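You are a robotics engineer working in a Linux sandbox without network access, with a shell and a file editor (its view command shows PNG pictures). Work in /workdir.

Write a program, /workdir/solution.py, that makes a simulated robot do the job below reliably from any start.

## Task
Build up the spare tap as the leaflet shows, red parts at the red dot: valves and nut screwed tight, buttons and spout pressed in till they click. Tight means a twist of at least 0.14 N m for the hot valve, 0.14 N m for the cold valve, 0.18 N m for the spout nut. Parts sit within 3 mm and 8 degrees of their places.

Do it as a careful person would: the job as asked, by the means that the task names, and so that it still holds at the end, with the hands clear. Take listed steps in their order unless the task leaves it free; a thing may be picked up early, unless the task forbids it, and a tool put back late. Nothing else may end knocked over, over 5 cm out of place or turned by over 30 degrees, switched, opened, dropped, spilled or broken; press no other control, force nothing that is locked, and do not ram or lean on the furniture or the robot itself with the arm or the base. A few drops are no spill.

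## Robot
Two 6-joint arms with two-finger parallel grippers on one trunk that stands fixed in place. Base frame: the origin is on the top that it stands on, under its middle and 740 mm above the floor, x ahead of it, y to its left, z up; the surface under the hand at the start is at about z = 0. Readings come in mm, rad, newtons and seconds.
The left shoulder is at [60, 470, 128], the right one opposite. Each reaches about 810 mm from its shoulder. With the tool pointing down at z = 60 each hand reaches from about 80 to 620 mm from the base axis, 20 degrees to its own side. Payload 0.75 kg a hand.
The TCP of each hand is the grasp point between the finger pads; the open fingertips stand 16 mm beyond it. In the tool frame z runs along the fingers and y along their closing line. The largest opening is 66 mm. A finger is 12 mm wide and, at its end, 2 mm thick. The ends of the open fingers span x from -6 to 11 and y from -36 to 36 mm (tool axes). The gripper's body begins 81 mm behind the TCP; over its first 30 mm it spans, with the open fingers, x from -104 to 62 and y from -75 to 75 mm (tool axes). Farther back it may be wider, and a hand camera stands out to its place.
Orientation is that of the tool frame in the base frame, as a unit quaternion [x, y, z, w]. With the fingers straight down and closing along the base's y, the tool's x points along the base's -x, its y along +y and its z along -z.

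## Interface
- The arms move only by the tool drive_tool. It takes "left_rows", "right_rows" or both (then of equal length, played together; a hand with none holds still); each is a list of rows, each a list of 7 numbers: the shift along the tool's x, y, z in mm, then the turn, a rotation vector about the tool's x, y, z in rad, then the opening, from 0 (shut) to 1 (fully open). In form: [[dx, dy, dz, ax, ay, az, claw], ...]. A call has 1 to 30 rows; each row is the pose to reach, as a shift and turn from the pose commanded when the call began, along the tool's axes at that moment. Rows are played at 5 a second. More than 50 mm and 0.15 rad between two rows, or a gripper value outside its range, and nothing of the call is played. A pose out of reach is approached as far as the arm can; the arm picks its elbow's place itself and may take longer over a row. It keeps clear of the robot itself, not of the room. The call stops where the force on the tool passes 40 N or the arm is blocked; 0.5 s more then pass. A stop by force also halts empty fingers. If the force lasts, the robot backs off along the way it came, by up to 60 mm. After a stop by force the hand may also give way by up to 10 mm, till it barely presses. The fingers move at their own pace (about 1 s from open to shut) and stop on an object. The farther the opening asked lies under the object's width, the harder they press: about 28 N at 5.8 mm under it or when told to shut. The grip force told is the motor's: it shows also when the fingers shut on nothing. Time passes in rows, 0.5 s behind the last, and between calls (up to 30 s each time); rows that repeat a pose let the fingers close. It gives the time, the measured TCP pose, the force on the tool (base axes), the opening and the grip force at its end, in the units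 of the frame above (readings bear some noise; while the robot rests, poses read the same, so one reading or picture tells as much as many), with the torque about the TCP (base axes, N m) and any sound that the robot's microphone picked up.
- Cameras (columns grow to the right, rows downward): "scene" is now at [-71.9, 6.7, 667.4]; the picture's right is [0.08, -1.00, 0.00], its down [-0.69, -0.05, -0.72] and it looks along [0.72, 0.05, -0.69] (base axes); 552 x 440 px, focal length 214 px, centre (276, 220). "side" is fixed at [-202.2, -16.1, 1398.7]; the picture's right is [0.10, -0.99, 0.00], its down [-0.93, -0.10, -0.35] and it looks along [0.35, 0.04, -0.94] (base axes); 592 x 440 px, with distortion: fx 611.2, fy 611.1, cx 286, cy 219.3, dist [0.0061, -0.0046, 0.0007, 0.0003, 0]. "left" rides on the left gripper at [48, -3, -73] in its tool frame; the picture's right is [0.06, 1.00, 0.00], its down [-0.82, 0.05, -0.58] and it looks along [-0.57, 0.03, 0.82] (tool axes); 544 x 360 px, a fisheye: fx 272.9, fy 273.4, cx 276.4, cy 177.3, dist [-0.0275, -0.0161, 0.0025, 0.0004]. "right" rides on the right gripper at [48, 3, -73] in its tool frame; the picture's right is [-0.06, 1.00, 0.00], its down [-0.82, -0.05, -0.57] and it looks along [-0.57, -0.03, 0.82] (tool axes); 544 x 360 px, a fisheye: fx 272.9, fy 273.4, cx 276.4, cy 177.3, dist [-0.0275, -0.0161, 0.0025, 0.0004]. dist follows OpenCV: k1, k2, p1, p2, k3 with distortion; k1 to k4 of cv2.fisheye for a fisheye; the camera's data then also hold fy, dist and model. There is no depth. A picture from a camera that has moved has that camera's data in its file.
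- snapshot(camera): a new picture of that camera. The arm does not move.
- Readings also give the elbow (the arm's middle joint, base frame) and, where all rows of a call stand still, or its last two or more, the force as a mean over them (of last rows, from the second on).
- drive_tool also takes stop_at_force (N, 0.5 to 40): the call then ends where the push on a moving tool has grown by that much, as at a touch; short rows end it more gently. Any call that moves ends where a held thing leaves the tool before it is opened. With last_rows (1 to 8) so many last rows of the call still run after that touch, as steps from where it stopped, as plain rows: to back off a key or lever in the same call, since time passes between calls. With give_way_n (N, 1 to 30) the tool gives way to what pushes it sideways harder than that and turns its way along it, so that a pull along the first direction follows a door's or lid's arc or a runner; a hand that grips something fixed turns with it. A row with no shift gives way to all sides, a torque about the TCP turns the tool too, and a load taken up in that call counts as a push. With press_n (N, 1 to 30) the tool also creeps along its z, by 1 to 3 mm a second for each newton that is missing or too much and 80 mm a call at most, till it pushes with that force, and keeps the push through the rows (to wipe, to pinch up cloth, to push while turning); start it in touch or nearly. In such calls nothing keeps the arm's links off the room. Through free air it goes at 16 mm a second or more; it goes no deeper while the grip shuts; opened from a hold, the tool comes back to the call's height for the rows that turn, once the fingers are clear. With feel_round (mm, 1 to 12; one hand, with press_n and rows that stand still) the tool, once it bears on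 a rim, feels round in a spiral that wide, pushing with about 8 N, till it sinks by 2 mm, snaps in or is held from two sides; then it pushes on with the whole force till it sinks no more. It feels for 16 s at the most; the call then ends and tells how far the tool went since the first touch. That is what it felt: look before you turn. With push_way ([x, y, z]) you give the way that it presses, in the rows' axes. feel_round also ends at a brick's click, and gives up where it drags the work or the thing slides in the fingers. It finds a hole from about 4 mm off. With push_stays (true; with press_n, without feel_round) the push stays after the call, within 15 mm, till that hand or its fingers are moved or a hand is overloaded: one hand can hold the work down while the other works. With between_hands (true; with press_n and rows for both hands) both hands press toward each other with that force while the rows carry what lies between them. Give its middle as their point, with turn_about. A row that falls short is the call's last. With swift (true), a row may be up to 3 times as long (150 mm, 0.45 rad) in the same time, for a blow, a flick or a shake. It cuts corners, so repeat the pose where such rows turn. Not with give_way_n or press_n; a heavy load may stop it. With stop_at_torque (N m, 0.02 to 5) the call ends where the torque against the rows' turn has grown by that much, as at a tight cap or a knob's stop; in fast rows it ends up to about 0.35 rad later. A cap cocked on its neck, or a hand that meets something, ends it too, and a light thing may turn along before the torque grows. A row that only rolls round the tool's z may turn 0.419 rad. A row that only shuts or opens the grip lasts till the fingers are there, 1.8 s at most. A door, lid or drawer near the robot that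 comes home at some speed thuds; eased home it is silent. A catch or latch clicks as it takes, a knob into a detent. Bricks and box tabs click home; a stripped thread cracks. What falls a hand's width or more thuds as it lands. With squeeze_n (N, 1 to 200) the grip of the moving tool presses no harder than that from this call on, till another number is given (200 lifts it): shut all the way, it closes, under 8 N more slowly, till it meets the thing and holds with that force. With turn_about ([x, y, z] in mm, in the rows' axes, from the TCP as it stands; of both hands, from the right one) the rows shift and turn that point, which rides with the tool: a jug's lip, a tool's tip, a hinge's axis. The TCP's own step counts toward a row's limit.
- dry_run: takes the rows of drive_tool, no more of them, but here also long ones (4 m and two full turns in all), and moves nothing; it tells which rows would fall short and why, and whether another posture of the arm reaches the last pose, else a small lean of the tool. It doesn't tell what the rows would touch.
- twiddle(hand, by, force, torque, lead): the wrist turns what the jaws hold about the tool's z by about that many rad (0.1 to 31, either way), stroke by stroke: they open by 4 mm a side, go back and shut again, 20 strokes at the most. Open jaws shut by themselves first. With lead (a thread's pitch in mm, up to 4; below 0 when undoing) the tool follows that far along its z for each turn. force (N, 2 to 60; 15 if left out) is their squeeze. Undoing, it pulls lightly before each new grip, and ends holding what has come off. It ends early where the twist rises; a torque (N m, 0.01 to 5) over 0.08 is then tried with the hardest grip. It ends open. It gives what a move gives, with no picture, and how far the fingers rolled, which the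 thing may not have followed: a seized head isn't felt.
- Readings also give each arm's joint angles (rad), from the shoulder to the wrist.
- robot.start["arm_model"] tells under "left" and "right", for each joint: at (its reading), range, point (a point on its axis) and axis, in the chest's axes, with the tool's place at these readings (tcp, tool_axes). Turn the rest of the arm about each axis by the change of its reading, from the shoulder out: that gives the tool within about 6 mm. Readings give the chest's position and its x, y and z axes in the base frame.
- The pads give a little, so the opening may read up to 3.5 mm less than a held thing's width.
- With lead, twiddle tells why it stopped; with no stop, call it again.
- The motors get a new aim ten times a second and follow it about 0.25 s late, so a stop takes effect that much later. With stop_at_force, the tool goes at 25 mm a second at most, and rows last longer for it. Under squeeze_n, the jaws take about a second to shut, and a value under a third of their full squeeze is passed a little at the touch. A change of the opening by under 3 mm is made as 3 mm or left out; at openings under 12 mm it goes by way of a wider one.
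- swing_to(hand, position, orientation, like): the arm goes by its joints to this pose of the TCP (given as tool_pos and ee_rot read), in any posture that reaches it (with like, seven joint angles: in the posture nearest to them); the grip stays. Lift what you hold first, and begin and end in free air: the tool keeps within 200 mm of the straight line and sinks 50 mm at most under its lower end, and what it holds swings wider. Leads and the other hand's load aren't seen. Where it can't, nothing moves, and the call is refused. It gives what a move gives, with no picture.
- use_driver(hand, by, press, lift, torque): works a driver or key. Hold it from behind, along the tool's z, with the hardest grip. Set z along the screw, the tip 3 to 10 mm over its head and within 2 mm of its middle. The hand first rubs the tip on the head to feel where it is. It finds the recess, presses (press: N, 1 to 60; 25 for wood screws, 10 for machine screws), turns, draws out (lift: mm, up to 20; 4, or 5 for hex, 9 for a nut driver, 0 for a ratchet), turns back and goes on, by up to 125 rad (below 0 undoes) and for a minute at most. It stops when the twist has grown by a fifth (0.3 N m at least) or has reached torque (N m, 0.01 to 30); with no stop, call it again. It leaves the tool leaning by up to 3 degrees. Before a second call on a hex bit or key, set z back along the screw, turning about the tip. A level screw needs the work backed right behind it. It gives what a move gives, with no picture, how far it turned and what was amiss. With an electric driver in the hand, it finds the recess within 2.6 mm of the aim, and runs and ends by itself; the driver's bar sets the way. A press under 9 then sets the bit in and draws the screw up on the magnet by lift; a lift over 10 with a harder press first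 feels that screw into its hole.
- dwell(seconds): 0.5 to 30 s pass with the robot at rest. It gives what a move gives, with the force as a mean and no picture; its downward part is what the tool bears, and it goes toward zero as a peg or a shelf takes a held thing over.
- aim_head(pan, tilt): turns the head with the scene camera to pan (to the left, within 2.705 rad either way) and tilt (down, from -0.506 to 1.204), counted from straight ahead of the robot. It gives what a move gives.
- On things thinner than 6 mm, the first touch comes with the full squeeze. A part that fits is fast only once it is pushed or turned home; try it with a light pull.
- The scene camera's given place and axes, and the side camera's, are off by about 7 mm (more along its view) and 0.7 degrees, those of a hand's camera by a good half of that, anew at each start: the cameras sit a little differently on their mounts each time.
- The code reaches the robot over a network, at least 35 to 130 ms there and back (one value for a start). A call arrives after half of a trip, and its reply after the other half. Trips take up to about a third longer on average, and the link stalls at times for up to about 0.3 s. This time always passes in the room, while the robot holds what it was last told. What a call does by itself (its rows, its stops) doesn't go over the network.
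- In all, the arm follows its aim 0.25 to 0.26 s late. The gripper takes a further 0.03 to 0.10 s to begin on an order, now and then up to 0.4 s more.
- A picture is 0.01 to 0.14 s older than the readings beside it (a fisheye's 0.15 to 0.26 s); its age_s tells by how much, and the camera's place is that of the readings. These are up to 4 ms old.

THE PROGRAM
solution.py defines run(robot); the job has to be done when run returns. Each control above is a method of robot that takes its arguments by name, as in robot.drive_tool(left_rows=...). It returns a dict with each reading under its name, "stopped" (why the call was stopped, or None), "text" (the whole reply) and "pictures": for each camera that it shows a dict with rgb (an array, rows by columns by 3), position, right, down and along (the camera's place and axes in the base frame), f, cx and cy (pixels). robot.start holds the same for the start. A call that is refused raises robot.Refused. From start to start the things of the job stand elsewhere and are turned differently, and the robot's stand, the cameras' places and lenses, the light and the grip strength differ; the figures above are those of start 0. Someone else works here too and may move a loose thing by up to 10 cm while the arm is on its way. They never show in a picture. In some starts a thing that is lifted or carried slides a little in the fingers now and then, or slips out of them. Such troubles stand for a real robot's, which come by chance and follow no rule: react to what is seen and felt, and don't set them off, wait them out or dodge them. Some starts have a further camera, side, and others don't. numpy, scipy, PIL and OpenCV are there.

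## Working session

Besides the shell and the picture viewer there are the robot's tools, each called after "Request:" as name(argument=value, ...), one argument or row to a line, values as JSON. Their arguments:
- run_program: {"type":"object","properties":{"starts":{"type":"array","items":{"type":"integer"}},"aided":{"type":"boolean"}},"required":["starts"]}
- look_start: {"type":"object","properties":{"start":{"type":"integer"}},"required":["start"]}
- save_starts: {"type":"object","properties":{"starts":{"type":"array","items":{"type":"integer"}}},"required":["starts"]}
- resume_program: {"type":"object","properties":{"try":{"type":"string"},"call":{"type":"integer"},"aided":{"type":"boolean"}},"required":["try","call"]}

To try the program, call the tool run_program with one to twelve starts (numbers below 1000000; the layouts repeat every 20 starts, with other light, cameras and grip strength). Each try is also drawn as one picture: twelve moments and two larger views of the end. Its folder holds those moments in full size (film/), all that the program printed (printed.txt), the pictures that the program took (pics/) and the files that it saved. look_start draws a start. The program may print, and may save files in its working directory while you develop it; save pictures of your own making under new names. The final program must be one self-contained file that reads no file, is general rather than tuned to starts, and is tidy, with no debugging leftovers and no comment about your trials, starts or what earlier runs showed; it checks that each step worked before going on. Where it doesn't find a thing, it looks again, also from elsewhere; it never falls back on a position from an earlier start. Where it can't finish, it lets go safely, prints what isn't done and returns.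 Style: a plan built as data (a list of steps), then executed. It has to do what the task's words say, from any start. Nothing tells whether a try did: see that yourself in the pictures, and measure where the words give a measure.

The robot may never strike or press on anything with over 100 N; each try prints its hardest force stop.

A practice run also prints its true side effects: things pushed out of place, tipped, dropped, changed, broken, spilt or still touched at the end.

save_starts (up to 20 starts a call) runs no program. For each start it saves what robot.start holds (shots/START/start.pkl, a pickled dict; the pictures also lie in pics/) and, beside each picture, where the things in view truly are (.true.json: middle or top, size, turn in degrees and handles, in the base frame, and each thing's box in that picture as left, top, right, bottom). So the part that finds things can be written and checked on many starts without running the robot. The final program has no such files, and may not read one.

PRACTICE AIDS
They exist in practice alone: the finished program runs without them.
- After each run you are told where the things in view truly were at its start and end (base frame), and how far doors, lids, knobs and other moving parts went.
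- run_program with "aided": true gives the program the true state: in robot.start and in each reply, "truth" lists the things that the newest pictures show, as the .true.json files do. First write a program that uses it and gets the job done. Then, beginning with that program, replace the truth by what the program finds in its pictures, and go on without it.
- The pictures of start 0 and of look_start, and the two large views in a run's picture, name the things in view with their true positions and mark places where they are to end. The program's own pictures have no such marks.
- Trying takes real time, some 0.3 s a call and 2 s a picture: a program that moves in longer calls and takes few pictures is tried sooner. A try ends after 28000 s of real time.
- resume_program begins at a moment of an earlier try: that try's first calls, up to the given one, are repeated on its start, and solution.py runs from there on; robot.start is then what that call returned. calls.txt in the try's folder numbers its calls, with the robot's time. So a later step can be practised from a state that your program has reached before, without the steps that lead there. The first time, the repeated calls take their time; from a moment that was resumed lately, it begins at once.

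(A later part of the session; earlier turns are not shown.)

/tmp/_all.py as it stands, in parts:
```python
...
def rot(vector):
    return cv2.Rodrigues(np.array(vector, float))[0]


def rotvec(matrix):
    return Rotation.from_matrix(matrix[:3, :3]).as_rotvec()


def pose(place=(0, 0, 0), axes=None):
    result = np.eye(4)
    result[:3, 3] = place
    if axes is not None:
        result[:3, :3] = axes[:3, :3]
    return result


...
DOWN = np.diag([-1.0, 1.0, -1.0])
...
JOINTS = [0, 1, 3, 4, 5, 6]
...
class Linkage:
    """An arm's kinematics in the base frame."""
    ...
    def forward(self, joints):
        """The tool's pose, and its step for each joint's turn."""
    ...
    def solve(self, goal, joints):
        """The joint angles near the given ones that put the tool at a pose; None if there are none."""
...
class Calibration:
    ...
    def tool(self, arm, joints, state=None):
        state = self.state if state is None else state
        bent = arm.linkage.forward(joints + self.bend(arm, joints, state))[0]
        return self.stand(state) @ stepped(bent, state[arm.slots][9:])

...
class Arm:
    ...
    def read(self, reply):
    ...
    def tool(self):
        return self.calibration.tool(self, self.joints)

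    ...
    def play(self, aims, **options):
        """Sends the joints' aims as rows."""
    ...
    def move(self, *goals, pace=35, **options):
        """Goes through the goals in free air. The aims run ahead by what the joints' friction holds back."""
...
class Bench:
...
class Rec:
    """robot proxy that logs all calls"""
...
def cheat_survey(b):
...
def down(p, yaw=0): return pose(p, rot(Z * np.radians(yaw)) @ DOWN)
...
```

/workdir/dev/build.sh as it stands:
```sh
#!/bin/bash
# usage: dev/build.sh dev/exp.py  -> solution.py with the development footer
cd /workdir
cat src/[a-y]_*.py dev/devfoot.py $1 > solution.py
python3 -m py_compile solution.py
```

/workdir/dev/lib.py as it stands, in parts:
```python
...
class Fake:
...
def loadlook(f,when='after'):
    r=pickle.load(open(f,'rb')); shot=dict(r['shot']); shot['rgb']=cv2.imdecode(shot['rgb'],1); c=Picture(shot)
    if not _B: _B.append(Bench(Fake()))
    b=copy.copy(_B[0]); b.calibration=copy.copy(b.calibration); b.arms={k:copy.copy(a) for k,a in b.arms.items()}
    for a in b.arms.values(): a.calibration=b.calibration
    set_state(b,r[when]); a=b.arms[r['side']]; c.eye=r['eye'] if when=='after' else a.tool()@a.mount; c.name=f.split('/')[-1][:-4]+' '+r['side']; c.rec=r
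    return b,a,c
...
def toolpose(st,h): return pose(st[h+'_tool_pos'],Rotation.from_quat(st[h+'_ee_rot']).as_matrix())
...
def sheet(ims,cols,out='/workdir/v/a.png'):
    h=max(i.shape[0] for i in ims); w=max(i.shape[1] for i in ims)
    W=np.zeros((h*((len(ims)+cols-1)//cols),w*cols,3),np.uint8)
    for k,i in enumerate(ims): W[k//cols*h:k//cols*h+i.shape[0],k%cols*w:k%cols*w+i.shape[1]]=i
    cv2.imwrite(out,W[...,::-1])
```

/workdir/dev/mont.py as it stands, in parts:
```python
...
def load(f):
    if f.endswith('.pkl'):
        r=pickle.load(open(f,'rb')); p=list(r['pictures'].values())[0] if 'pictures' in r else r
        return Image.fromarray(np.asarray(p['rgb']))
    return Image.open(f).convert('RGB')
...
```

View /workdir/v/a.png

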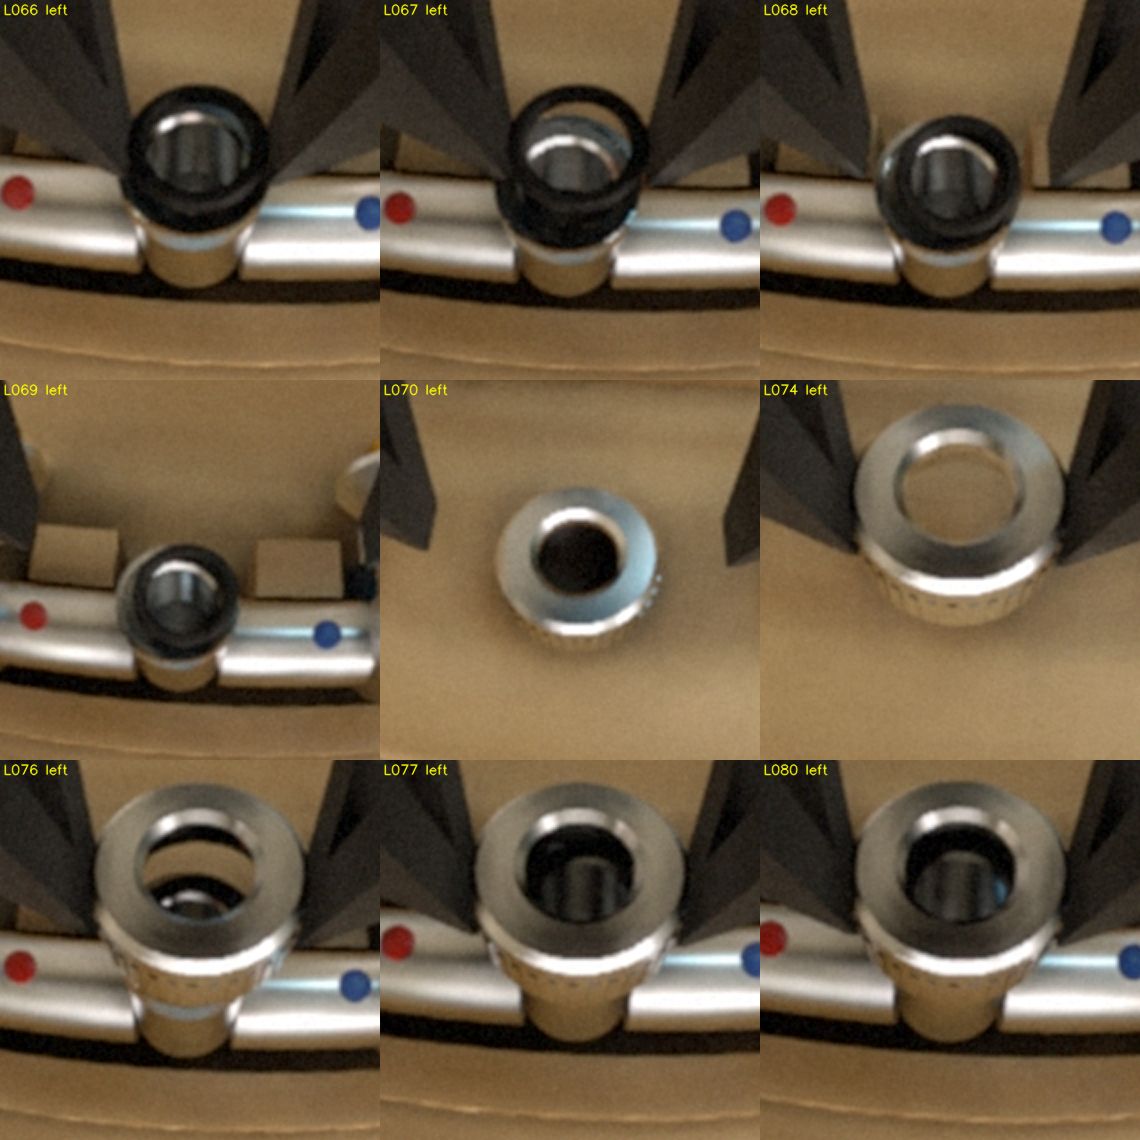

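```bash
cd /workdir/dev && export OMP_NUM_THREADS=1 && cat > trl.py <<'EOF'
"""trl.py run first_call last_call : joint moves and aim changes per call"""
from lib import *
d=glob.glob(f'/workdir/runs/{int(sys.argv[1]):03d}_*')[0]; log=pickle.load(open(d+'/log.pkl','rb'))
Ls=sorted(glob.glob(d+'/L*.pkl')); b,a,c=loadlook(Ls[-1]); a=b.arms[sys.argv[4]] if len(sys.argv)>4 else a
first=loadlook(Ls[0])[2].rec['call']-1-[k for k,l in enumerate(log) if l[0]=='snapshot'][0]
prev=None
for k,(name,kw,r) in enumerate(log):
    n=first+k+1
    if name!='drive_tool' or a.side+'_rows' not in kw: continue
    a.read(r); q=a.joints.copy()
    if prev is not None and int(sys.argv[2])<=n<=int(sys.argv[3]):
        row=kw[a.side+'_rows'][-1]; T=a.linkage.forward(prev)[0]
        qa=a.linkage.solve(T@pose(row[:3],rot(row[3:6])),prev)
        print(n,len(kw[a.side+'_rows']),'aim',(1000*(qa-prev)).round(1),'got',(1000*(q-prev)).round(1),'tcp',a.tool()[:3,3].round(1),'F',a.force)
    prev=q
EOF
python3 trl.py 17 215 229 | sed 's/  */ /g'; python3 trl.py 17 253 273 | sed 's/  */ /g'
```

```text
216 6 aim [ 5.2 -4.8 121.6 2.8 -102.8 -1.4] got [ 7.4 -6.8 126.6 0.2 -114.4 -5. ] tcp [14.4 -1.1 84.8] F [ 1.4 -2. 1.4]
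217 2 aim [-0. 0. 7.6 0.1 1.4 0. ] got [ 0.1 -0.6 10.2 1.4 0.3 -0.1] tcp [13.3 0.3 82.1] F [ 1.9 -2.7 1.6]
219 2 aim [ -5.6 22. -33.3 0.1 20.5 -0.1] got [ -0.5 20.5 -30.9 0.6 22.2 -1.1] tcp [13.6 0. 79.8] F [-1.2 0.8 0.3]
220 2 aim [ 0. -0.1 -13.4 -0. 8.3 -0. ] got [ -0.1 7.3 -25.9 0.2 18.6 1.3] tcp [13.9 -0.4 83.4] F [-3.4 5.9 -1.7]
221 2 aim [ 0.1 -21.4 30.1 -0.1 -18.2 0. ] got [ -0.9 -3.7 19.5 -0.3 -15.7 -2.1] tcp [14.3 -0.1 79.7] F [ 2.5 -3. 4.6]
222 2 aim [ 4.8 0.9 -37.4 -0. 23.2 0. ] got [ -0.2 1.8 -18.5 2.1 13.2 1.2] tcp [14.3 -0.6 84.2] F [ 4.1 -6.5 1.4]
223 2 aim [ 0.6 -7.9 29.8 -4.4 -19.5 0. ] got [ -0.1 0.8 10.6 -0.1 -11.4 1. ] tcp [14.6 -1. 80.6] F [ 4.1 -6.3 0.9]
224 2 aim [ 0.7 -8.7 17.3 -1.6 -3.8 -0.1] got [ 0.7 -4.4 10.4 -2.9 -0.8 0. ] tcp [14. 0.4 80. ] F [ 2.4 -5.2 0.2]
225 2 aim [ 0.4 1.2 -44.8 -0.1 21. 0.1] got [ 4.2 3.9 -36.8 -7.2 21.4 5.1] tcp [14. -1.5 88.6] F [-0.2 -0.3 -1.5]
226 4 aim [ -6.8 -9.8 47.1 7.3 -26.1 -8.2] got [ -3.6 -12.9 33.5 6.6 -20.7 -12.1] tcp [14.1 -0.2 86. ] F [ 3.3 -5.7 1. ]
227 3 aim [-0. -0.5 13.8 0. -6.8 -0. ] got [ -0.1 -3.8 28.3 0.3 -17.2 -1.6] tcp [13.5 0.9 79.7] F [ 4.5 -6.6 1.8]
228 2 aim [ 0.1 0.4 -33.3 -0.2 12.2 -0.1] got [ -1.5 1.2 -38.5 4.6 21.4 -0.7] tcp [14.5 -1. 90.5] F [-0.5 1.3 -1.6]
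254 4 aim [ -3.7 -16. 105. 17. -86.1 -3.9] got [ -0.1 -3. 101.3 13.5 -86.2 -0.3] tcp [10.4 0.7 81.4] F [ 3.2 -7. 0.3]
255 4 aim [ -1.6 -14.5 2.4 1.1 -1.3 -8.7] got [ -2.4 -17.3 16.1 4.4 -11.5 -18.3] tcp [10.7 1.1 86.3] F [ 3.5 -6.1 -0.1]
256 3 aim [ 0. -0.1 -15.7 -0. 9.1 -0. ] got [ 0.2 4.8 -27.4 -0.8 24.4 -0.6] tcp [10.6 1.4 91.8] F [-1. 1.3 -2.5]
257 2 aim [-0. 0. -0. -0. -2.5 -0. ] got [ -0.6 -2.7 8.3 5.7 -16.2 -0.6] tcp [10.8 -0.6 90.8] F [ 3.6 -7. 1. ]
258 2 aim [-2. -0. 0.1 -2. 5.5 0. ] got [-0.7 -5. 8.4 0. -3.5 3.1] tcp [10.9 0.2 91.1] F [ 2.9 -6.3 0.3]
259 2 aim [ 0. 0. -0. -1.9 1.9 0. ] got [-1.9 -1.8 5.9 -7.4 1. 1.2] tcp [12.5 2.4 90.3] F [ 3.9 -7. 0.6]
260 2 aim [ 6.8 0.2 -0.4 0. -19.1 -0.1] got [ 2.9 1.7 -6.8 1.3 -5.7 -2.9] tcp [11.9 -0.5 91.4] F [ 1.7 -4.4 -0.9]
261 2 aim [ 0. -0. 0. 0.1 11.5 0. ] got [ 0.4 -3. 7.2 -0. -4.3 0.2] tcp [11.6 -0.3 90.9] F [ 2.6 -5.1 -0.4]
262 2 aim [-0. 0. -0. 0. 5.5 0. ] got [0. 0. 0. 0. 0. 0.] tcp [11.6 -0.3 90.9] F [ 2.7 -4.3 0.2]
263 2 aim [-0. 0. -0. 0. 5.5 0. ] got [-0.3 -2.9 5.6 -1.2 8. 1.7] tcp [10.7 2.1 90.8] F [ 2.1 -2.8 -0.3]
264 2 aim [ -0. -0. 0. -0.2 -27.4 -0. ] got [ -0.5 -0.1 0. 1.4 -15. -0.8] tcp [12.2 -0.5 90.9] F [ 0.2 0.5 -0.6]
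266 3 aim [ 0.4 0.3 45.2 6.4 -16.4 -0. ] got [ 1.1 -1.4 43.7 1.1 -27.8 -2.8] tcp [10.4 1.1 78.6] F [ 2. -4. -1.1]
268 2 aim [-6.7 -0.3 -6.7 2.7 4.2 -0. ] got [ -2.1 2.7 -20.8 4.3 22.8 -0.6] tcp [10.2 1.9 83.4] F [-0.3 1.5 -2.2]
270 3 aim [ -2.5 -21. 72.9 5.5 -60.6 0.2] got [ -3.1 -25.6 69.4 7.8 -66.7 -0.3] tcp [10.8 1.2 76.9] F [ 3.3 -7.2 5.7]
272 2 aim [-0. 0. 9.8 0. -9.8 0. ] got [ 0.4 -3.6 6.9 -0.8 -6. 0.1] tcp [10.7 1.2 76.8] F [ 3.1 -5.3 5.9]
```

```bash
cd /workdir && cat dev/x2.py dev/x3.py; head -30 dev/fr1.py; for r in 008 009 010 011; do echo $r; wc -l runs/${r}*/calls.txt; done
```

```text
def experiment(robot):
    b = Bench(Rec(robot)); cheat_survey(b)
    L, R = b.arms['left'], b.arms['right']
    for a in (L, R): b.look(a)
    R.move(down([-130, -300, 220])); b.look(R)
    a = L; part = b.P['jumper', 'left']; at = port(b, 1, 58)
    xpick(b, a, part, 28, 30); truth(b, 'jumper')
    xcarry(b, a, part, at, [30, 4, 3]); truth(b, 'jumper')
    checkpoint(b, 'j')
    for dz in (-8, -16, -22, -27, -32):
        r = a.move(carry_goal(a, part, at, dz), pace=3, stop_at_force=5); show(a, 'down'); b.look(a); rel(part, at); truth(b, 'jumper')
        if r['stopped']: break
    letgo(b, a, part, 12); rel(part, at); truth(b, 'jumper')
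    checkpoint(b, 'j2')
    part = b.P['washer', 'left']
    xpick(b, a, part, -0.5, 45); truth(b, 'washer')
    xcarry(b, a, part, at, [30, 12, 3, 3]); truth(b, 'washer')
    checkpoint(b, 'w')
    r = a.move(carry_goal(a, part, at, -3), pace=2, stop_at_force=4); show(a, 'down'); b.look(a); rel(part, at); truth(b, 'washer')
    letgo(b, a, part, 36); rel(part, at); truth(b, 'washer')
    checkpoint(b, 'w2')
def experiment(robot):
    b = Bench(Rec(robot)); cheat_survey(b)
    L, R = b.arms['left'], b.arms['right']
    np.set_printoptions(precision=1,formatter={'float':lambda v:'%5.1f'%v})
    rng = np.random.default_rng(1); P = np.array([4,0,20.])
    for a, o, s in ((L, R, 1), (R, L, -1)):
        o.move(up(o.tool(), 40), down([-130, -300*s, 220]))
        a.opening = 30
        for trial in range(10):
            g = down(np.array([[14, 75*s, 130], [-90, 160*s, 70]][trial%2]) + rng.normal(size=3)*[10,10,0])
            a.move(up(a.tool(), 60), up(g, 80), up(g, 10)); out = [f'{a.miss(up(g,10),P)[:3]} ||']
            for k in range(10):
                a.creep(g, P); m = a.miss(g, P); out.append(f'{m[:3]}')
                if np.hypot(*m[:2]) < 0.45 and abs(m[2]) < 1: break
            out.append(f'tilt {np.degrees(m[3:])}')
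            if trial%2==0:
                a.creep(up(g,-6), P); out.append(f'>> {a.miss(up(g,-6),P)[:3]}')
            print(a.side, k+1, *out)
from lib import *
def series(run,side,start=0):
    st=Fake(start).start; lk=Linkage(st['arm_model'][side],np.array(st['chest position']))
    log=pickle.load(open(glob.glob(f'/workdir/runs/{run:03d}_*')[0]+'/log.pkl','rb'))
    C=toolpose(st,side); q=lk.solve(C,np.array(st[side+'_joint angles'])[JOINTS]); qc=q; out=[]
    for name,kw,r in log:
        if name=='drive_tool' and side+'_rows' in kw:
            if r['stopped'] or 'press_n' in kw: break
            row=kw[side+'_rows'][-1]; C=C@pose(row[:3],rot(row[3:6]))
        elif name!='dwell': continue
        raw=np.array(r[side+'_joint angles'])[JOINTS]
        q1=lk.solve(toolpose(r,side),raw); qc1=lk.solve(C,q1); J=lk.forward(q1)[1]
        tau=np.array(r[side+'_ft_force'])@J[:3]/1000+np.array(r[side+'_ft_torque'])@J[3:]
        out.append((qc1,q1,raw,tau,qc1-qc,step_to(toolpose(r,side),C))); q,qc=q1,qc1
    return out
np.set_printoptions(precision=2,formatter={'float':lambda v:'%6.2f'%v})
for run in (8,9):
    o=series(run,'left'); qc,q,raw,tau,dc,e=(np.array(x) for x in zip(*o))
    lag=qc-(raw+(q-raw).mean(0))
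    for j in range(6):
        p=np.polyfit(lag[:,j],tau[:,j],1); res=tau[:,j]-np.polyval(p,lag[:,j])
        print(run,j,'slope',p[0].round(1),'off',p[1].round(3),'sd tau',tau[:,j].std().round(3),'res',res.std().round(3),'tau range',np.percentile(tau[:,j],[0,5,95,100]),'lag sd',(1000*lag[:,j].std()).round(1))
    if run==8:
        for i in range(len(o)):
            if 38<i<90: print(i,1000*dc[i],'|',1000*lag[i],'|',tau[i])
008
105 runs/008_start0/calls.txt
009
131 runs/009_start0/calls.txt
010
86 runs/010_start0/calls.txt
011
176 runs/011_start0/calls.txt
```

```bash
cd /workdir && cat > dev/x8.py <<'EOF'
def experiment(robot):
    b = Bench(Rec(robot)); cheat_survey(b)
    L, R = b.arms['left'], b.arms['right']
    np.set_printoptions(precision=1,formatter={'float':lambda v:'%5.1f'%v})
    R.move(down([-130, -300, 220]))
    a = L; a.move(down([10, 75, 170]), down([10, 75, 130]))
    def rows(rs, **kw):
        r = a.read(a.robot.drive_tool(left_rows=[[*map(float,x), 1] for x in rs], **kw)); return r
    def st(tag): print(tag, a.tool()[:3,3]-[10,75,130], 1000*(a.joints-q0))
    q0 = a.joints.copy()
    for k in range(8):
        rows([[0,0,-10,0,0,0],[0,0,-20,0,0,0],[0,0,-20,0,0,0],[0,0,-10,0,0,0],[0,0,0,0,0,0],[0,0,0,0,0,0]]); st('updown')
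    for k in range(6):
        rows([[0.01,0,0,0,0,0]]*2); st('0.01')
    for k in range(16):
        rows([[0.15,0,0,0,0,0]]*2); st('0.15')
    for k in range(8):
        rows([[0,0,0,0,0,0.03]]*2); st('roll')
    for k in range(6):
        rows([[0,0,0,0,0,0]]*10); st('zero')
    for k in range(6):
        rows([[0,0,(-1)**i*5*(1-i/12),0,0,0] for i in range(13)]+[[0]*6]); st('decay')
    for k in range(6):
        rows([[0.05*(-1)**i,0,0,0,0,0] for i in range(28)]+[[0]*6]*2); st('tiny dither')
EOF
dev/build.sh dev/x8.py
```

```text
(no output)
```

Request:
run_program(
  starts=[0],
  aided=true,
)

```text
start 0: the program ran to its end; ended at 124 s after 58 calls; force stops 0; side effects: none; picture: runs/018_start0/film.png
truly, at the start (base frame, mm): valve jumper middle [223.0, 140.0, 42.0], turned -90.0 degrees; fibre washer middle [223.0, 80.0, 35.0], turned -90.0 degrees; valve shroud middle [368.0, 145.0, 41.0], turned -90.0 degrees; cross head middle [338.0, 240.0, 33.0], turned -110.0 degrees; valve jumper middle [223.0, -180.0, 42.0], turned -90.0 degrees; fibre washer middle [223.0, -120.0, 35.0], turned -90.0 degrees; valve shroud middle [368.0, -185.0, 41.0], turned -90.0 degrees; cross head middle [338.0, -280.0, 33.0], turned -70.0 degrees; spout seal middle [223.0, 15.0, 36.0], turned -90.0 degrees; hot valve middle [298.0, 155.0, 60.0], turned -90.0 degrees; index button middle [253.0, 225.0, 30.0], turned -90.0 degrees; cold valve middle [298.0, -195.0, 60.0], turned -90.0 degrees; index button middle [253.0, -265.0, 30.0], turned -90.0 degrees; spout nut middle [223.0, -55.0, 33.0], turned -90.0 degrees; swan neck spout middle [425.0, -205.0, 117.0], turned 180.0 degrees; mixer body middle [350.0, -20.0, 56.0], turned -90.0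 degrees
truly, at the end (base frame, mm): valve jumper middle [223.0, 140.0, 42.0], turned -90.0 degrees; fibre washer middle [223.0, 80.0, 35.0], turned -90.0 degrees; valve shroud middle [368.0, 145.0, 41.0], turned -90.0 degrees; cross head middle [338.0, 240.0, 33.0], turned -110.0 degrees; valve jumper middle [223.0, -180.0, 42.0], turned -90.0 degrees; fibre washer middle [223.0, -120.0, 35.0], turned -90.0 degrees; valve shroud middle [368.0, -185.0, 41.0], turned -90.0 degrees; cross head middle [338.0, -280.0, 33.0], turned -70.0 degrees; spout seal middle [223.0, 15.0, 36.0], turned -90.0 degrees; hot valve middle [298.0, 155.0, 60.0], turned -90.0 degrees; index button middle [253.0, 225.0, 30.0], turned -90.0 degrees; cold valve middle [298.0, -195.0, 60.0], turned -90.0 degrees; index button middle [253.0, -265.0, 30.0], turned -90.0 degrees; spout nut middle [223.0, -55.0, 33.0], turned -90.0 degrees; swan neck spout middle [425.0, -205.0, 117.0], turned 180.0 degrees; mixer body middle [350.0, -20.0, 56.0], turned -90.0 degrees
0.6   1.6   7.7  -1.5  -3.2   4.7]
0.15 [ -1.1  -0.8   0.0] [  0.6   1.6   7.7  -1.5  -3.2   4.7]
0.15 [ -1.1  -0.8  -0.1] [  0.6   1.6   8.0  -1.5  -3.5   4.7]
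0.15 [ -1.1  -0.8  -0.1] [  0.6   1.6   8.0  -1.5  -3.5   4.7]
0.15 [ -1.1  -0.6  -0.5] [  0.4   1.0  10.3  -1.5  -5.2   4.4]
0.15 [ -1.1  -0.6  -0.5] [  0.4   1.0  10.3  -1.5  -5.2   4.4]
0.15 [ -1.0  -0.5  -0.7] [  0.1   0.9  11.2  -1.5  -5.9   4.2]
0.15 [ -1.0  -0.5  -0.7] [  0.1   0.9  11.2  -1.5  -5.9   4.2]
0.15 [ -1.0  -0.5  -0.7] [  0.1   0.9  11.2  -1.5  -5.9   4.2]
0.15 [ -1.0  -0.5  -0.7] [  0.1   0.9  11.2  -1.5  -5.9   4.2]
0.15 [ -1.0  -0.5  -0.7] [  0.1   0.9  11.2  -1.5  -5.9   4.2]
0.15 [ -1.0  -0.5  -0.7] [  0.1   0.9  11.2  -1.5  -5.9   4.2]
0.15 [ -1.0  -0.5  -0.7] [  0.1   0.9  11.2  -1.5  -5.9   4.2]
roll [ -1.2  -0.4  -1.7] [  0.4   0.3  15.5  -1.5  -9.7 -19.6]
roll [ -1.2  -0.3  -1.8] [ -0.4   0.9  14.9   0.1  -8.5 -54.4]
roll [ -1.2  -0.2  -1.9] [ -0.5   0.6  15.7   0.0  -9.0 -78.6]
roll [ -1.2  -0.2  -2.0] [ -0.5   0.6  16.0  -0.0  -9.3 -112.6]
roll [ -1.2  -0.2  -2.0] [ -0.5   0.6  16.0  -0.1  -9.3 -144.7]
roll [ -1.2  -0.2  -2.0] [ -0.4   0.6  16.0  -0.1  -9.3 -172.7]
roll [ -1.2  -0.2  -2.0] [ -0.4   0.6  16.0  -0.2  -9.2 -202.7]
roll [ -1.2  -0.2  -2.0] [ -0.4   0.6  16.0  -0.3  -9.2 -233.0]
zero [ -1.2  -0.2  -2.0] [ -0.4   0.6  16.0  -0.3  -9.2 -233.0]
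zero [ -1.2  -0.2  -2.0] [ -0.4   0.6  16.0  -0.3  -9.2 -233.0]
zero [ -1.2  -0.2  -2.0] [ -0.4   0.6  16.0  -0.3  -9.2 -233.0]
zero [ -1.2  -0.2  -2.0] [ -0.4   0.6  16.0  -0.3  -9.2 -233.0]
zero [ -1.3  -0.2  -2.0] [ -0.2   0.4  16.3  -0.3  -9.3 -232.8]
zero [ -1.3  -0.2  -2.0] [ -0.2   0.4  16.3  -0.3  -9.3 -232.8]
decay [ -1.9   0.7  -3.7] [  0.2  -0.1  22.8  -1.2 -11.0 -232.3]
decay [ -2.2   1.0  -4.7] [  0.3   0.7  24.8  -0.9 -11.0 -234.2]
decay [ -2.0   0.7  -4.5] [  0.9   1.1  23.5  -2.5 -11.3 -233.5]
decay [ -2.3   1.1  -4.2] [  0.9   1.3  22.2  -2.2  -7.4 -233.6]
decay [ -2.3   1.1  -4.7] [  0.9   1.4  23.7  -2.2  -9.0 -233.6]
decay [ -2.3   1.1  -4.6] [  0.9   1.4  23.4  -2.2  -8.7 -233.6]
tiny dither [ -2.3   1.1  -4.6] [  0.9   1.4  23.4  -2.2  -8.7 -233.6]
tiny dither [ -2.6   0.9  -4.6] [  1.6   1.5  23.4  -2.2  -8.7 -234.8]
tiny dither [ -2.6   0.9  -4.6] [  1.6   1.5  23.4  -2.2  -8.7 -234.8]
tiny dither [ -2.6   0.9  -4.6] [  1.6   1.5  23.4  -2.2  -8.7 -234.8]
tiny dither [ -2.6   0.9  -4.6] [  1.6   1.5  23.4  -2.2  -8.7 -234.8]
tiny dither [ -2.6   0.9  -4.6] [  1.6   1.5  23.4  -2.2  -8.7 -234.8]
```

```bash
cd /workdir && cat $(ls -d runs/* | tail -1)/printed.txt
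```

```text
updown [ -0.8  -1.0   1.1] [ -0.1   1.4   4.4  -0.4  -1.3   3.9]
updown [ -1.2  -0.5  -0.6] [  0.2   2.7   7.9  -0.9  -1.7   4.2]
updown [ -1.2  -0.5  -0.6] [  0.2   2.7   7.9  -0.9  -1.7   4.2]
updown [ -1.8   0.4  -2.2] [ -0.0   0.9  16.3  -0.2  -5.5   4.0]
updown [ -1.2  -0.4  -0.1] [  0.3   0.0  10.6  -1.5  -4.5   4.4]
updown [ -0.9  -0.8   1.0] [ -0.2   0.5   6.2  -0.4  -2.2   3.8]
updown [ -0.9  -0.8   1.5] [ -0.2   0.4   4.6  -0.4  -0.6   3.8]
updown [ -1.1  -0.8   0.0] [  0.6   1.6   7.7  -1.5  -3.2   4.7]
0.01 [ -1.1  -0.7   0.0] [  0.5   1.3   8.3  -1.5  -3.4   4.6]
0.01 [ -1.1  -0.7   0.0] [  0.5   1.3   8.3  -1.5  -3.4   4.6]
0.01 [ -1.1  -0.7   0.0] [  0.5   1.3   8.3  -1.5  -3.4   4.6]
0.01 [ -1.1  -0.7   0.0] [  0.5   1.3   8.3  -1.5  -3.4   4.6]
0.01 [ -1.1  -0.7   0.0] [  0.5   1.3   8.3  -1.5  -3.4   4.6]
0.01 [ -1.1  -0.7   0.0] [  0.5   1.3   8.3  -1.5  -3.4   4.6]
0.15 [ -1.1  -0.8   0.0] [  0.6   1.6   7.7  -1.5  -3.2   4.7]
0.15 [ -1.1  -0.8   0.0] [  0.6   1.6   7.7  -1.5  -3.2   4.7]
0.15 [ -1.1  -0.8   0.0] [  0.6   1.6   7.7  -1.5  -3.2   4.7]
0.15 [ -1.1  -0.8   0.0] [  0.6   1.6   7.7  -1.5  -3.2   4.7]
0.15 [ -1.1  -0.8   0.0] [  0.6   1.6   7.7  -1.5  -3.2   4.7]
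0.15 [ -1.1  -0.8  -0.1] [  0.6   1.6   8.0  -1.5  -3.5   4.7]
0.15 [ -1.1  -0.8  -0.1] [  0.6   1.6   8.0  -1.5  -3.5   4.7]
0.15 [ -1.1  -0.6  -0.5] [  0.4   1.0  10.3  -1.5  -5.2   4.4]
0.15 [ -1.1  -0.6  -0.5] [  0.4   1.0  10.3  -1.5  -5.2   4.4]
0.15 [ -1.0  -0.5  -0.7] [  0.1   0.9  11.2  -1.5  -5.9   4.2]
0.15 [ -1.0  -0.5  -0.7] [  0.1   0.9  11.2  -1.5  -5.9   4.2]
0.15 [ -1.0  -0.5  -0.7] [  0.1   0.9  11.2  -1.5  -5.9   4.2]
0.15 [ -1.0  -0.5  -0.7] [  0.1   0.9  11.2  -1.5  -5.9   4.2]
0.15 [ -1.0  -0.5  -0.7] [  0.1   0.9  11.2  -1.5  -5.9   4.2]
0.15 [ -1.0  -0.5  -0.7] [  0.1   0.9  11.2  -1.5  -5.9   4.2]
0.15 [ -1.0  -0.5  -0.7] [  0.1   0.9  11.2  -1.5  -5.9   4.2]
roll [ -1.2  -0.4  -1.7] [  0.4   0.3  15.5  -1.5  -9.7 -19.6]
roll [ -1.2  -0.3  -1.8] [ -0.4   0.9  14.9   0.1  -8.5 -54.4]
roll [ -1.2  -0.2  -1.9] [ -0.5   0.6  15.7   0.0  -9.0 -78.6]
roll [ -1.2  -0.2  -2.0] [ -0.5   0.6  16.0  -0.0  -9.3 -112.6]
roll [ -1.2  -0.2  -2.0] [ -0.5   0.6  16.0  -0.1  -9.3 -144.7]
roll [ -1.2  -0.2  -2.0] [ -0.4   0.6  16.0  -0.1  -9.3 -172.7]
roll [ -1.2  -0.2  -2.0] [ -0.4   0.6  16.0  -0.2  -9.2 -202.7]
roll [ -1.2  -0.2  -2.0] [ -0.4   0.6  16.0  -0.3  -9.2 -233.0]
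zero [ -1.2  -0.2  -2.0] [ -0.4   0.6  16.0  -0.3  -9.2 -233.0]
zero [ -1.2  -0.2  -2.0] [ -0.4   0.6  16.0  -0.3  -9.2 -233.0]
zero [ -1.2  -0.2  -2.0] [ -0.4   0.6  16.0  -0.3  -9.2 -233.0]
zero [ -1.2  -0.2  -2.0] [ -0.4   0.6  16.0  -0.3  -9.2 -233.0]
zero [ -1.3  -0.2  -2.0] [ -0.2   0.4  16.3  -0.3  -9.3 -232.8]
zero [ -1.3  -0.2  -2.0] [ -0.2   0.4  16.3  -0.3  -9.3 -232.8]
decay [ -1.9   0.7  -3.7] [  0.2  -0.1  22.8  -1.2 -11.0 -232.3]
decay [ -2.2   1.0  -4.7] [  0.3   0.7  24.8  -0.9 -11.0 -234.2]
decay [ -2.0   0.7  -4.5] [  0.9   1.1  23.5  -2.5 -11.3 -233.5]
decay [ -2.3   1.1  -4.2] [  0.9   1.3  22.2  -2.2  -7.4 -233.6]
decay [ -2.3   1.1  -4.7] [  0.9   1.4  23.7  -2.2  -9.0 -233.6]
decay [ -2.3   1.1  -4.6] [  0.9   1.4  23.4  -2.2  -8.7 -233.6]
tiny dither [ -2.3   1.1  -4.6] [  0.9   1.4  23.4  -2.2  -8.7 -233.6]
tiny dither [ -2.6   0.9  -4.6] [  1.6   1.5  23.4  -2.2  -8.7 -234.8]
tiny dither [ -2.6   0.9  -4.6] [  1.6   1.5  23.4  -2.2  -8.7 -234.8]
tiny dither [ -2.6   0.9  -4.6] [  1.6   1.5  23.4  -2.2  -8.7 -234.8]
tiny dither [ -2.6   0.9  -4.6] [  1.6   1.5  23.4  -2.2  -8.7 -234.8]
tiny dither [ -2.6   0.9  -4.6] [  1.6   1.5  23.4  -2.2  -8.7 -234.8]
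```

```bash
cd /workdir && cat > dev/x8.py <<'EOF'
def experiment(robot):
    b = Bench(Rec(robot)); cheat_survey(b)
    L, R = b.arms['left'], b.arms['right']
    R.move(down([-130, -300, 220]))
    a = L; a.move(down([10, 40, 130]), down([10, 0, 110]))
    out = []
    aim0 = a.aim.copy()
    for j, amp, st in ((2, 30, 2), (4, 14, 1), (3, 14, 1), (0, 8, 0.5), (1, 36, 2)):
        n = int(amp/st)
        for d in [1]*n + [-1]*(2*n) + [1]*n:
            aim = a.aim.copy(); aim[j] += d*st/1000
            a.play([aim])
            out.append((j, a.aim.copy(), a.joints.copy(), a.tool()[:3,3], a.force, a.torque))
    pickle.dump(out, open('ramp.pkl', 'wb'))
EOF
dev/build.sh dev/x8.py
cat > dev/plot.py <<'EOF'
import numpy as np, cv2
COL=[(200,0,0),(0,150,0),(0,0,220),(200,120,0),(160,0,160),(0,160,160),(0,0,0),(120,120,120)]
def panel(series,title='',w=420,h=300,dots=True):
    im=np.full((h,w,3),255,np.uint8)
    xs=np.concatenate([s[0] for s in series]); ys=np.concatenate([s[1] for s in series])
    x0,x1,y0,y1=xs.min(),xs.max()+1e-9,ys.min(),ys.max()+1e-9
    f=lambda x,y:(int(40+(x-x0)/(x1-x0)*(w-50)),int(h-20-(y-y0)/(y1-y0)*(h-40)))
    if y0<0<y1: cv2.line(im,f(x0,0),f(x1,0),(200,200,200))
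    if x0<0<x1: cv2.line(im,f(0,y0),f(0,y1),(200,200,200))
    for k,(x,y) in enumerate(series):
        P=[f(a,b) for a,b in zip(x,y)]
        for p,q in zip(P,P[1:]): cv2.line(im,p,q,COL[k%8],1,cv2.LINE_AA)
        if dots:
            for p in P: cv2.circle(im,p,1,COL[k%8],-1)
    for t,p in ((title,(45,12)),(f'{y1:.1f}',(0,25)),(f'{y0:.1f}',(0,h-20)),(f'{x0:.1f}',(35,h-5)),(f'{x1:.1f}',(w-45,h-5))): cv2.putText(im,t,p,0,0.4,(0,0,0),1,cv2.LINE_AA)
    return im
EOF
```

```text
(no output)
```

Request:
run_program(
  starts=[0],
  aided=true,
)

```text
start 0: the program ran to its end; ended at 249 s after 310 calls; force stops 0; side effects: none; picture: runs/019_start0/film.png
truly, at the start (base frame, mm): valve jumper middle [223.0, 140.0, 42.0], turned -90.0 degrees; fibre washer middle [223.0, 80.0, 35.0], turned -90.0 degrees; valve shroud middle [368.0, 145.0, 41.0], turned -90.0 degrees; cross head middle [338.0, 240.0, 33.0], turned -110.0 degrees; valve jumper middle [223.0, -180.0, 42.0], turned -90.0 degrees; fibre washer middle [223.0, -120.0, 35.0], turned -90.0 degrees; valve shroud middle [368.0, -185.0, 41.0], turned -90.0 degrees; cross head middle [338.0, -280.0, 33.0], turned -70.0 degrees; spout seal middle [223.0, 15.0, 36.0], turned -90.0 degrees; hot valve middle [298.0, 155.0, 60.0], turned -90.0 degrees; index button middle [253.0, 225.0, 30.0], turned -90.0 degrees; cold valve middle [298.0, -195.0, 60.0], turned -90.0 degrees; index button middle [253.0, -265.0, 30.0], turned -90.0 degrees; spout nut middle [223.0, -55.0, 33.0], turned -90.0 degrees; swan neck spout middle [425.0, -205.0, 117.0], turned 180.0 degrees; mixer body middle [350.0, -20.0, 56.0], turned -90.0 degrees
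truly, at the end (base frame, mm): valve jumper middle [223.0, 140.0, 42.0], turned -90.0 degrees; fibre washer middle [223.0, 80.0, 35.0], turned -90.0 degrees; valve shroud middle [368.0, 145.0, 41.0], turned -90.0 degrees; cross head middle [338.0, 240.0, 33.0], turned -110.0 degrees; valve jumper middle [223.0, -180.0, 42.0], turned -90.0 degrees; fibre washer middle [223.0, -120.0, 35.0], turned -90.0 degrees; valve shroud middle [368.0, -185.0, 41.0], turned -90.0 degrees; cross head middle [338.0, -280.0, 33.0], turned -70.0 degrees; spout seal middle [223.0, 15.0, 36.0], turned -90.0 degrees; hot valve middle [298.0, 155.0, 60.0], turned -90.0 degrees; index button middle [253.0, 225.0, 30.0], turned -90.0 degrees; cold valve middle [298.0, -195.0, 60.0], turned -90.0 degrees; index button middle [253.0, -265.0, 30.0], turned -90.0 degrees; spout nut middle [223.0, -55.0, 33.0], turned -90.0 degrees; swan neck spout middle [425.0, -205.0, 117.0], turned 180.0 degrees; mixer body middle [350.0, -20.0, 56.0], turned -90.0 degrees
```

```bash
cd /workdir/dev && cat > t.py <<'EOF'
from lib import *
from plot import *
o=pickle.load(open(sorted(glob.glob('/workdir/runs/*/ramp.pkl'))[-1],'rb')); ims=[]
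for j in (2,4,3,0,1):
    r=[x for x in o if x[0]==j]; A=1000*np.array([x[1] for x in r]); Q=1000*np.array([x[2] for x in r])
    ims.append(panel([(A[:,j]-A[-1,j],Q[:,k]-Q[0,k]) for k in range(6)],f'joint {j}: red0 green1 blue2 orange3 purple4 cyan5'))
sheet(ims,3)
EOF
python3 t.py
```

```text
(no output)
```

View /workdir/v/a.png

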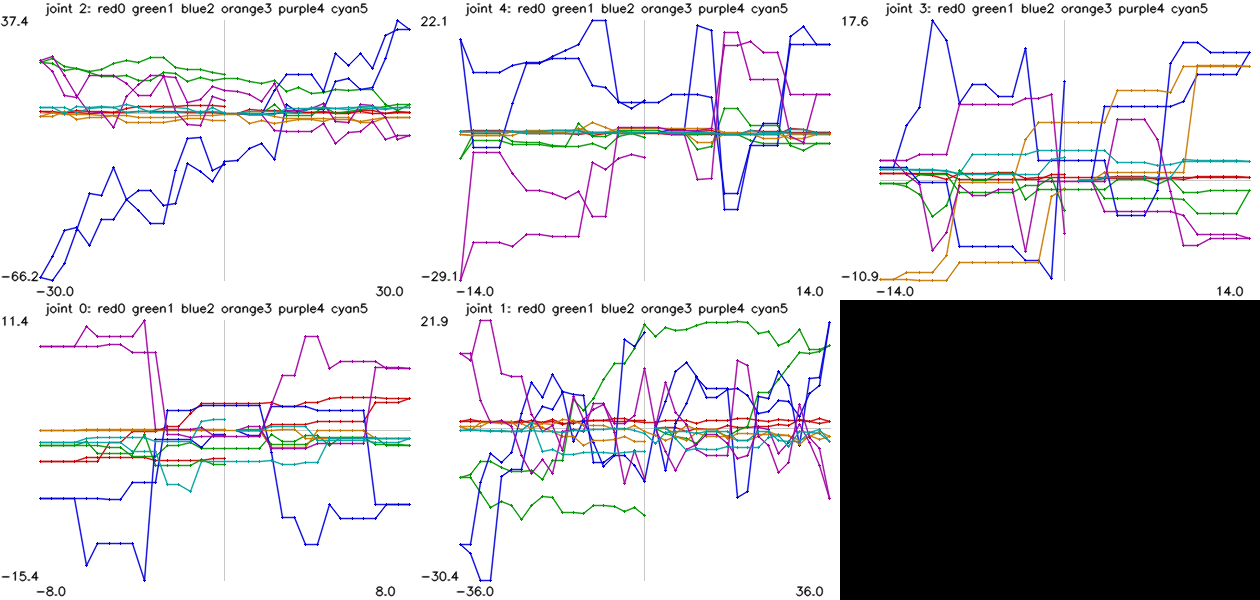

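```bash
cd /workdir/dev && export OMP_NUM_THREADS=1 && cat > q0.py <<'EOF'
from lib import *
def series(run,side,start=0):
    st=Fake(start).start; lk=Linkage(st['arm_model'][side],np.array(st['chest position']))
    log=pickle.load(open(glob.glob(f'/workdir/runs/{run:03d}_*')[0]+'/log.pkl','rb'))
    C=toolpose(st,side); out=[]
    for name,kw,r in log:
        if name=='drive_tool' and side+'_rows' in kw:
            if r['stopped'] or 'press_n' in kw: break
            row=kw[side+'_rows'][-1]; C=C@pose(row[:3],rot(row[3:6]))
        else: continue
        raw=np.array(r[side+'_joint angles'])[JOINTS]
        out.append((C,toolpose(r,side),lk.solve(toolpose(r,side),raw),r))
    return out,lk
if __name__=='__main__':
    o,lk=series(19,'left')
    np.set_printoptions(precision=2,formatter={'float':lambda v:'%7.2f'%v})
    for k in range(172,238):
        C,T,q,r=o[k]; print(k,C[:3,3],1000*rotvec(C[:3,:3]@DOWN.T),'|',1000*(q-o[k-1][2]))
    print(o[200][3]['text'])
EOF
python3 q0.py | sed 's/   */ /g'
```

```text
172 [ 321.85 -21.05 129.66] [ 6.77 4.31 0.41] | [ 0.01 -3.57 21.59 0.85 -15.31 0.20]
173 [ 321.60 -21.19 129.66] [ 6.77 4.31 -0.09] | [ -0.29 4.43 -7.99 0.83 6.27 -0.19]
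174 [ 321.36 -21.32 129.66] [ 6.77 4.30 -0.59] | [ 0.00 0.12 -0.56 -0.00 0.44 -0.00]
175 [ 321.11 -21.45 129.66] [ 6.77 4.30 -1.09] | [ 0.00 0.00 0.00 0.00 0.00 0.00]
176 [ 320.86 -21.58 129.66] [ 6.78 4.30 -1.59] | [ 0.63 -1.58 2.97 -1.77 -2.33 0.38]
177 [ 320.62 -21.71 129.66] [ 6.78 4.30 -2.09] | [ 0.00 0.00 0.00 0.00 0.00 0.00]
178 [ 320.37 -21.84 129.66] [ 6.78 4.30 -2.59] | [ 0.00 -0.01 0.02 0.00 -0.01 0.00]
179 [ 320.13 -21.97 129.66] [ 6.78 4.30 -3.09] | [ 0.00 0.00 0.00 0.00 0.00 0.00]
180 [ 319.88 -22.10 129.66] [ 6.78 4.29 -3.59] | [ 0.33 0.73 -0.37 1.77 0.57 -1.41]
181 [ 319.63 -22.23 129.66] [ 6.78 4.29 -4.09] | [ 0.00 0.00 0.00 0.00 0.00 0.00]
182 [ 319.39 -22.36 129.66] [ 6.78 4.29 -4.59] | [ 0.00 0.00 0.00 0.00 0.00 0.00]
183 [ 319.14 -22.49 129.66] [ 6.78 4.29 -5.09] | [ 0.00 0.00 0.00 0.00 0.00 0.00]
184 [ 318.90 -22.62 129.66] [ 6.78 4.29 -5.59] | [ 0.00 0.00 0.00 0.00 0.00 0.00]
185 [ 318.65 -22.75 129.66] [ 6.79 4.29 -6.09] | [ 1.90 -0.74 -9.75 -0.83 7.79 -0.25]
186 [ 318.40 -22.88 129.66] [ 6.79 4.28 -6.59] | [ -0.00 -0.00 0.00 0.00 -0.00 0.00]
187 [ 318.16 -23.00 129.66] [ 6.79 4.28 -7.09] | [ 0.00 0.00 0.00 0.00 0.00 0.00]
188 [ 317.91 -23.13 129.66] [ 6.79 4.28 -7.59] | [ 0.40 -0.04 0.08 0.01 -0.04 0.40]
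189 [ 318.16 -23.00 129.66] [ 6.79 4.28 -7.09] | [ 0.00 0.00 0.00 0.00 0.00 0.00]
190 [ 318.40 -22.88 129.66] [ 6.79 4.28 -6.59] | [ 0.00 0.00 0.00 0.00 0.00 0.00]
191 [ 318.65 -22.75 129.66] [ 6.79 4.29 -6.09] | [ 0.08 0.77 -1.45 0.00 0.68 0.08]
192 [ 318.90 -22.62 129.66] [ 6.78 4.29 -5.59] | [ 0.00 0.00 0.00 0.00 0.00 0.00]
193 [ 319.14 -22.49 129.66] [ 6.78 4.29 -5.09] | [ 0.00 0.00 0.00 0.00 0.00 0.00]
194 [ 319.39 -22.36 129.66] [ 6.78 4.29 -4.59] | [ 0.00 0.00 0.00 0.00 0.00 0.00]
195 [ 319.63 -22.23 129.66] [ 6.78 4.29 -4.09] | [ -0.08 -0.77 1.45 0.00 -0.68 -0.08]
196 [ 319.88 -22.10 129.66] [ 6.78 4.29 -3.59] | [ -0.39 0.95 -4.16 -0.03 3.20 -2.41]
197 [ 320.13 -21.97 129.66] [ 6.78 4.30 -3.09] | [ 0.00 0.00 0.00 0.00 0.00 0.00]
198 [ 320.37 -21.84 129.66] [ 6.78 4.30 -2.59] | [ -0.40 -0.60 2.79 0.95 -3.96 -0.24]
199 [ 320.62 -21.71 129.66] [ 6.78 4.30 -2.09] | [ 0.00 0.00 0.00 0.00 0.00 0.00]
200 [ 320.86 -21.58 129.66] [ 6.78 4.30 -1.59] | [ 0.42 0.75 6.72 -0.10 -3.00 0.42]
201 [ 321.11 -21.45 129.66] [ 6.77 4.30 -1.09] | [ -0.08 -1.46 4.77 0.00 -3.31 -0.07]
202 [ 321.36 -21.32 129.66] [ 6.77 4.30 -0.59] | [ 0.00 0.00 0.00 0.00 0.00 0.00]
203 [ 321.60 -21.19 129.66] [ 6.77 4.31 -0.09] | [ 0.00 0.00 0.00 0.00 0.00 0.00]
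204 [ 321.85 -21.05 129.66] [ 6.77 4.31 0.41] | [ 0.00 0.00 0.00 0.00 0.00 0.00]
205 [ 322.09 -20.92 129.66] [ 6.77 4.31 0.91] | [ 0.00 0.00 0.00 0.00 0.00 0.00]
206 [ 322.34 -20.79 129.66] [ 6.77 4.31 1.41] | [ 0.00 0.00 0.00 0.00 0.00 0.00]
207 [ 322.58 -20.66 129.66] [ 6.77 4.31 1.91] | [ -1.11 0.64 -0.53 -0.04 -0.11 -3.11]
208 [ 322.83 -20.53 129.66] [ 6.77 4.31 2.41] | [ -1.29 -0.36 0.01 -0.01 0.35 0.71]
209 [ 323.07 -20.40 129.66] [ 6.77 4.32 2.91] | [ 0.00 0.00 0.00 0.00 0.00 0.00]
210 [ 323.32 -20.27 129.66] [ 6.77 4.32 3.41] | [ -0.52 -1.09 -7.37 0.03 8.46 3.47]
211 [ 323.56 -20.13 129.66] [ 6.76 4.32 3.91] | [ 0.00 0.00 0.00 0.00 0.00 0.00]
212 [ 323.81 -20.00 129.66] [ 6.76 4.32 4.41] | [ 0.00 0.00 0.00 0.00 0.00 0.00]
213 [ 324.05 -19.87 129.66] [ 6.76 4.32 4.91] | [ -1.12 0.93 -1.75 -0.00 0.82 0.88]
214 [ 324.30 -19.74 129.66] [ 6.76 4.33 5.41] | [ 0.00 0.00 0.00 0.00 0.00 0.00]
215 [ 324.54 -19.61 129.66] [ 6.76 4.33 5.91] | [ -2.00 0.15 0.06 -0.02 -0.21 -0.00]
216 [ 324.79 -19.47 129.66] [ 6.76 4.33 6.41] | [ 0.00 0.00 0.00 0.00 0.00 0.00]
217 [ 325.03 -19.34 129.66] [ 6.76 4.33 6.91] | [ 0.00 0.00 0.00 0.00 0.00 0.00]
218 [ 325.28 -19.21 129.66] [ 6.76 4.33 7.41] | [ 0.00 0.00 0.00 0.00 0.00 0.00]
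219 [ 325.52 -19.08 129.66] [ 6.76 4.33 7.91] | [ 0.00 0.00 0.00 0.00 0.00 0.00]
220 [ 325.77 -18.94 129.66] [ 6.75 4.34 8.41] | [ 0.00 0.00 0.00 0.00 0.00 0.00]
221 [ 325.52 -19.08 129.66] [ 6.76 4.33 7.91] | [ 0.00 0.00 0.00 0.00 0.00 0.00]
222 [ 325.28 -19.21 129.66] [ 6.76 4.33 7.41] | [ 0.00 0.00 0.00 0.00 0.00 0.00]
223 [ 325.03 -19.34 129.66] [ 6.76 4.33 6.91] | [ 0.00 0.00 0.00 0.00 0.00 0.00]
224 [ 324.79 -19.47 129.66] [ 6.76 4.33 6.41] | [ 0.39 0.41 -6.90 0.12 2.02 0.40]
225 [ 324.54 -19.61 129.66] [ 6.76 4.33 5.91] | [ 0.07 -1.19 2.25 0.00 -1.06 0.08]
226 [ 324.30 -19.74 129.66] [ 6.76 4.33 5.41] | [ 0.00 0.00 0.00 0.00 0.00 0.00]
227 [ 324.05 -19.87 129.66] [ 6.76 4.32 4.91] | [ 0.00 0.00 0.00 0.00 0.00 0.00]
228 [ 323.81 -20.00 129.66] [ 6.76 4.32 4.41] | [ 0.00 0.00 0.00 0.00 0.00 0.00]
229 [ 323.56 -20.13 129.66] [ 6.76 4.32 3.91] | [ 0.01 1.96 -3.71 -0.00 1.75 0.01]
230 [ 323.32 -20.27 129.66] [ 6.77 4.32 3.41] | [ -0.40 -3.20 14.46 -0.00 -11.27 -0.37]
231 [ 323.07 -20.40 129.66] [ 6.77 4.32 2.91] | [ 0.00 0.00 0.00 0.00 0.00 0.00]
232 [ 322.83 -20.53 129.66] [ 6.77 4.31 2.41] | [ 0.00 0.00 0.00 0.00 0.00 0.00]
233 [ 322.58 -20.66 129.66] [ 6.77 4.31 1.91] | [ 0.00 0.00 0.00 0.00 0.00 0.00]
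234 [ 322.34 -20.79 129.66] [ 6.77 4.31 1.41] | [ 0.08 0.63 -0.86 0.02 0.23 2.08]
235 [ 322.09 -20.92 129.66] [ 6.77 4.31 0.91] | [ 0.16 -0.53 1.34 0.00 -0.81 0.16]
236 [ 321.85 -21.05 129.66] [ 6.77 4.31 0.41] | [ 0.00 0.00 0.00 0.00 0.00 0.00]
237 [ 321.85 -21.06 128.55] [ 8.54 5.25 0.41] | [ -0.05 3.11 -0.79 0.84 0.39 0.07]
t: 163.4
left_tool_pos: [321.2, -22.2, 125.0]
left_ee_rot: [0.001, 1.0, 0.009, -0.003]
left_ft_force: [1.5, -4.8, 1.7]
left_ft_torque: [0.07, -0.03, 0.04]
left_grip_width: 66.0
left_gripper_force: 0.1
left_joint angles: [1.084, 0.843, 0.0, 0.588, -0.003, 1.728, 1.08]
left_elbow: [183.0, 236.9, 282.9]
right_tool_pos: [182.4, -321.4, 245.2]
right_ee_rot: [0.0, 1.0, 0.006, 0.004]
right_ft_force: [0.8, 1.7, 0.1]
right_ft_torque: [0.05, -0.02, 0.04]
right_grip_width: 66.0
right_gripper_force: 0.0
right_joint angles: [0.88, -0.557, 0.0, 2.025, 0.003, 1.662, 0.88]
right_elbow: [-8.9, -553.0, 413.9]
left joints allow a turn about the tool's z of: [4.014, -1.92]
chest position: [0.0, 0.0, 127.8]
chest axes: [[1.0, 0.0, 0.0], [0.0, 1.0, 0.0], [0.0, 0.0, 1.0]]
head pan, tilt: [0.075, 0.761]
```

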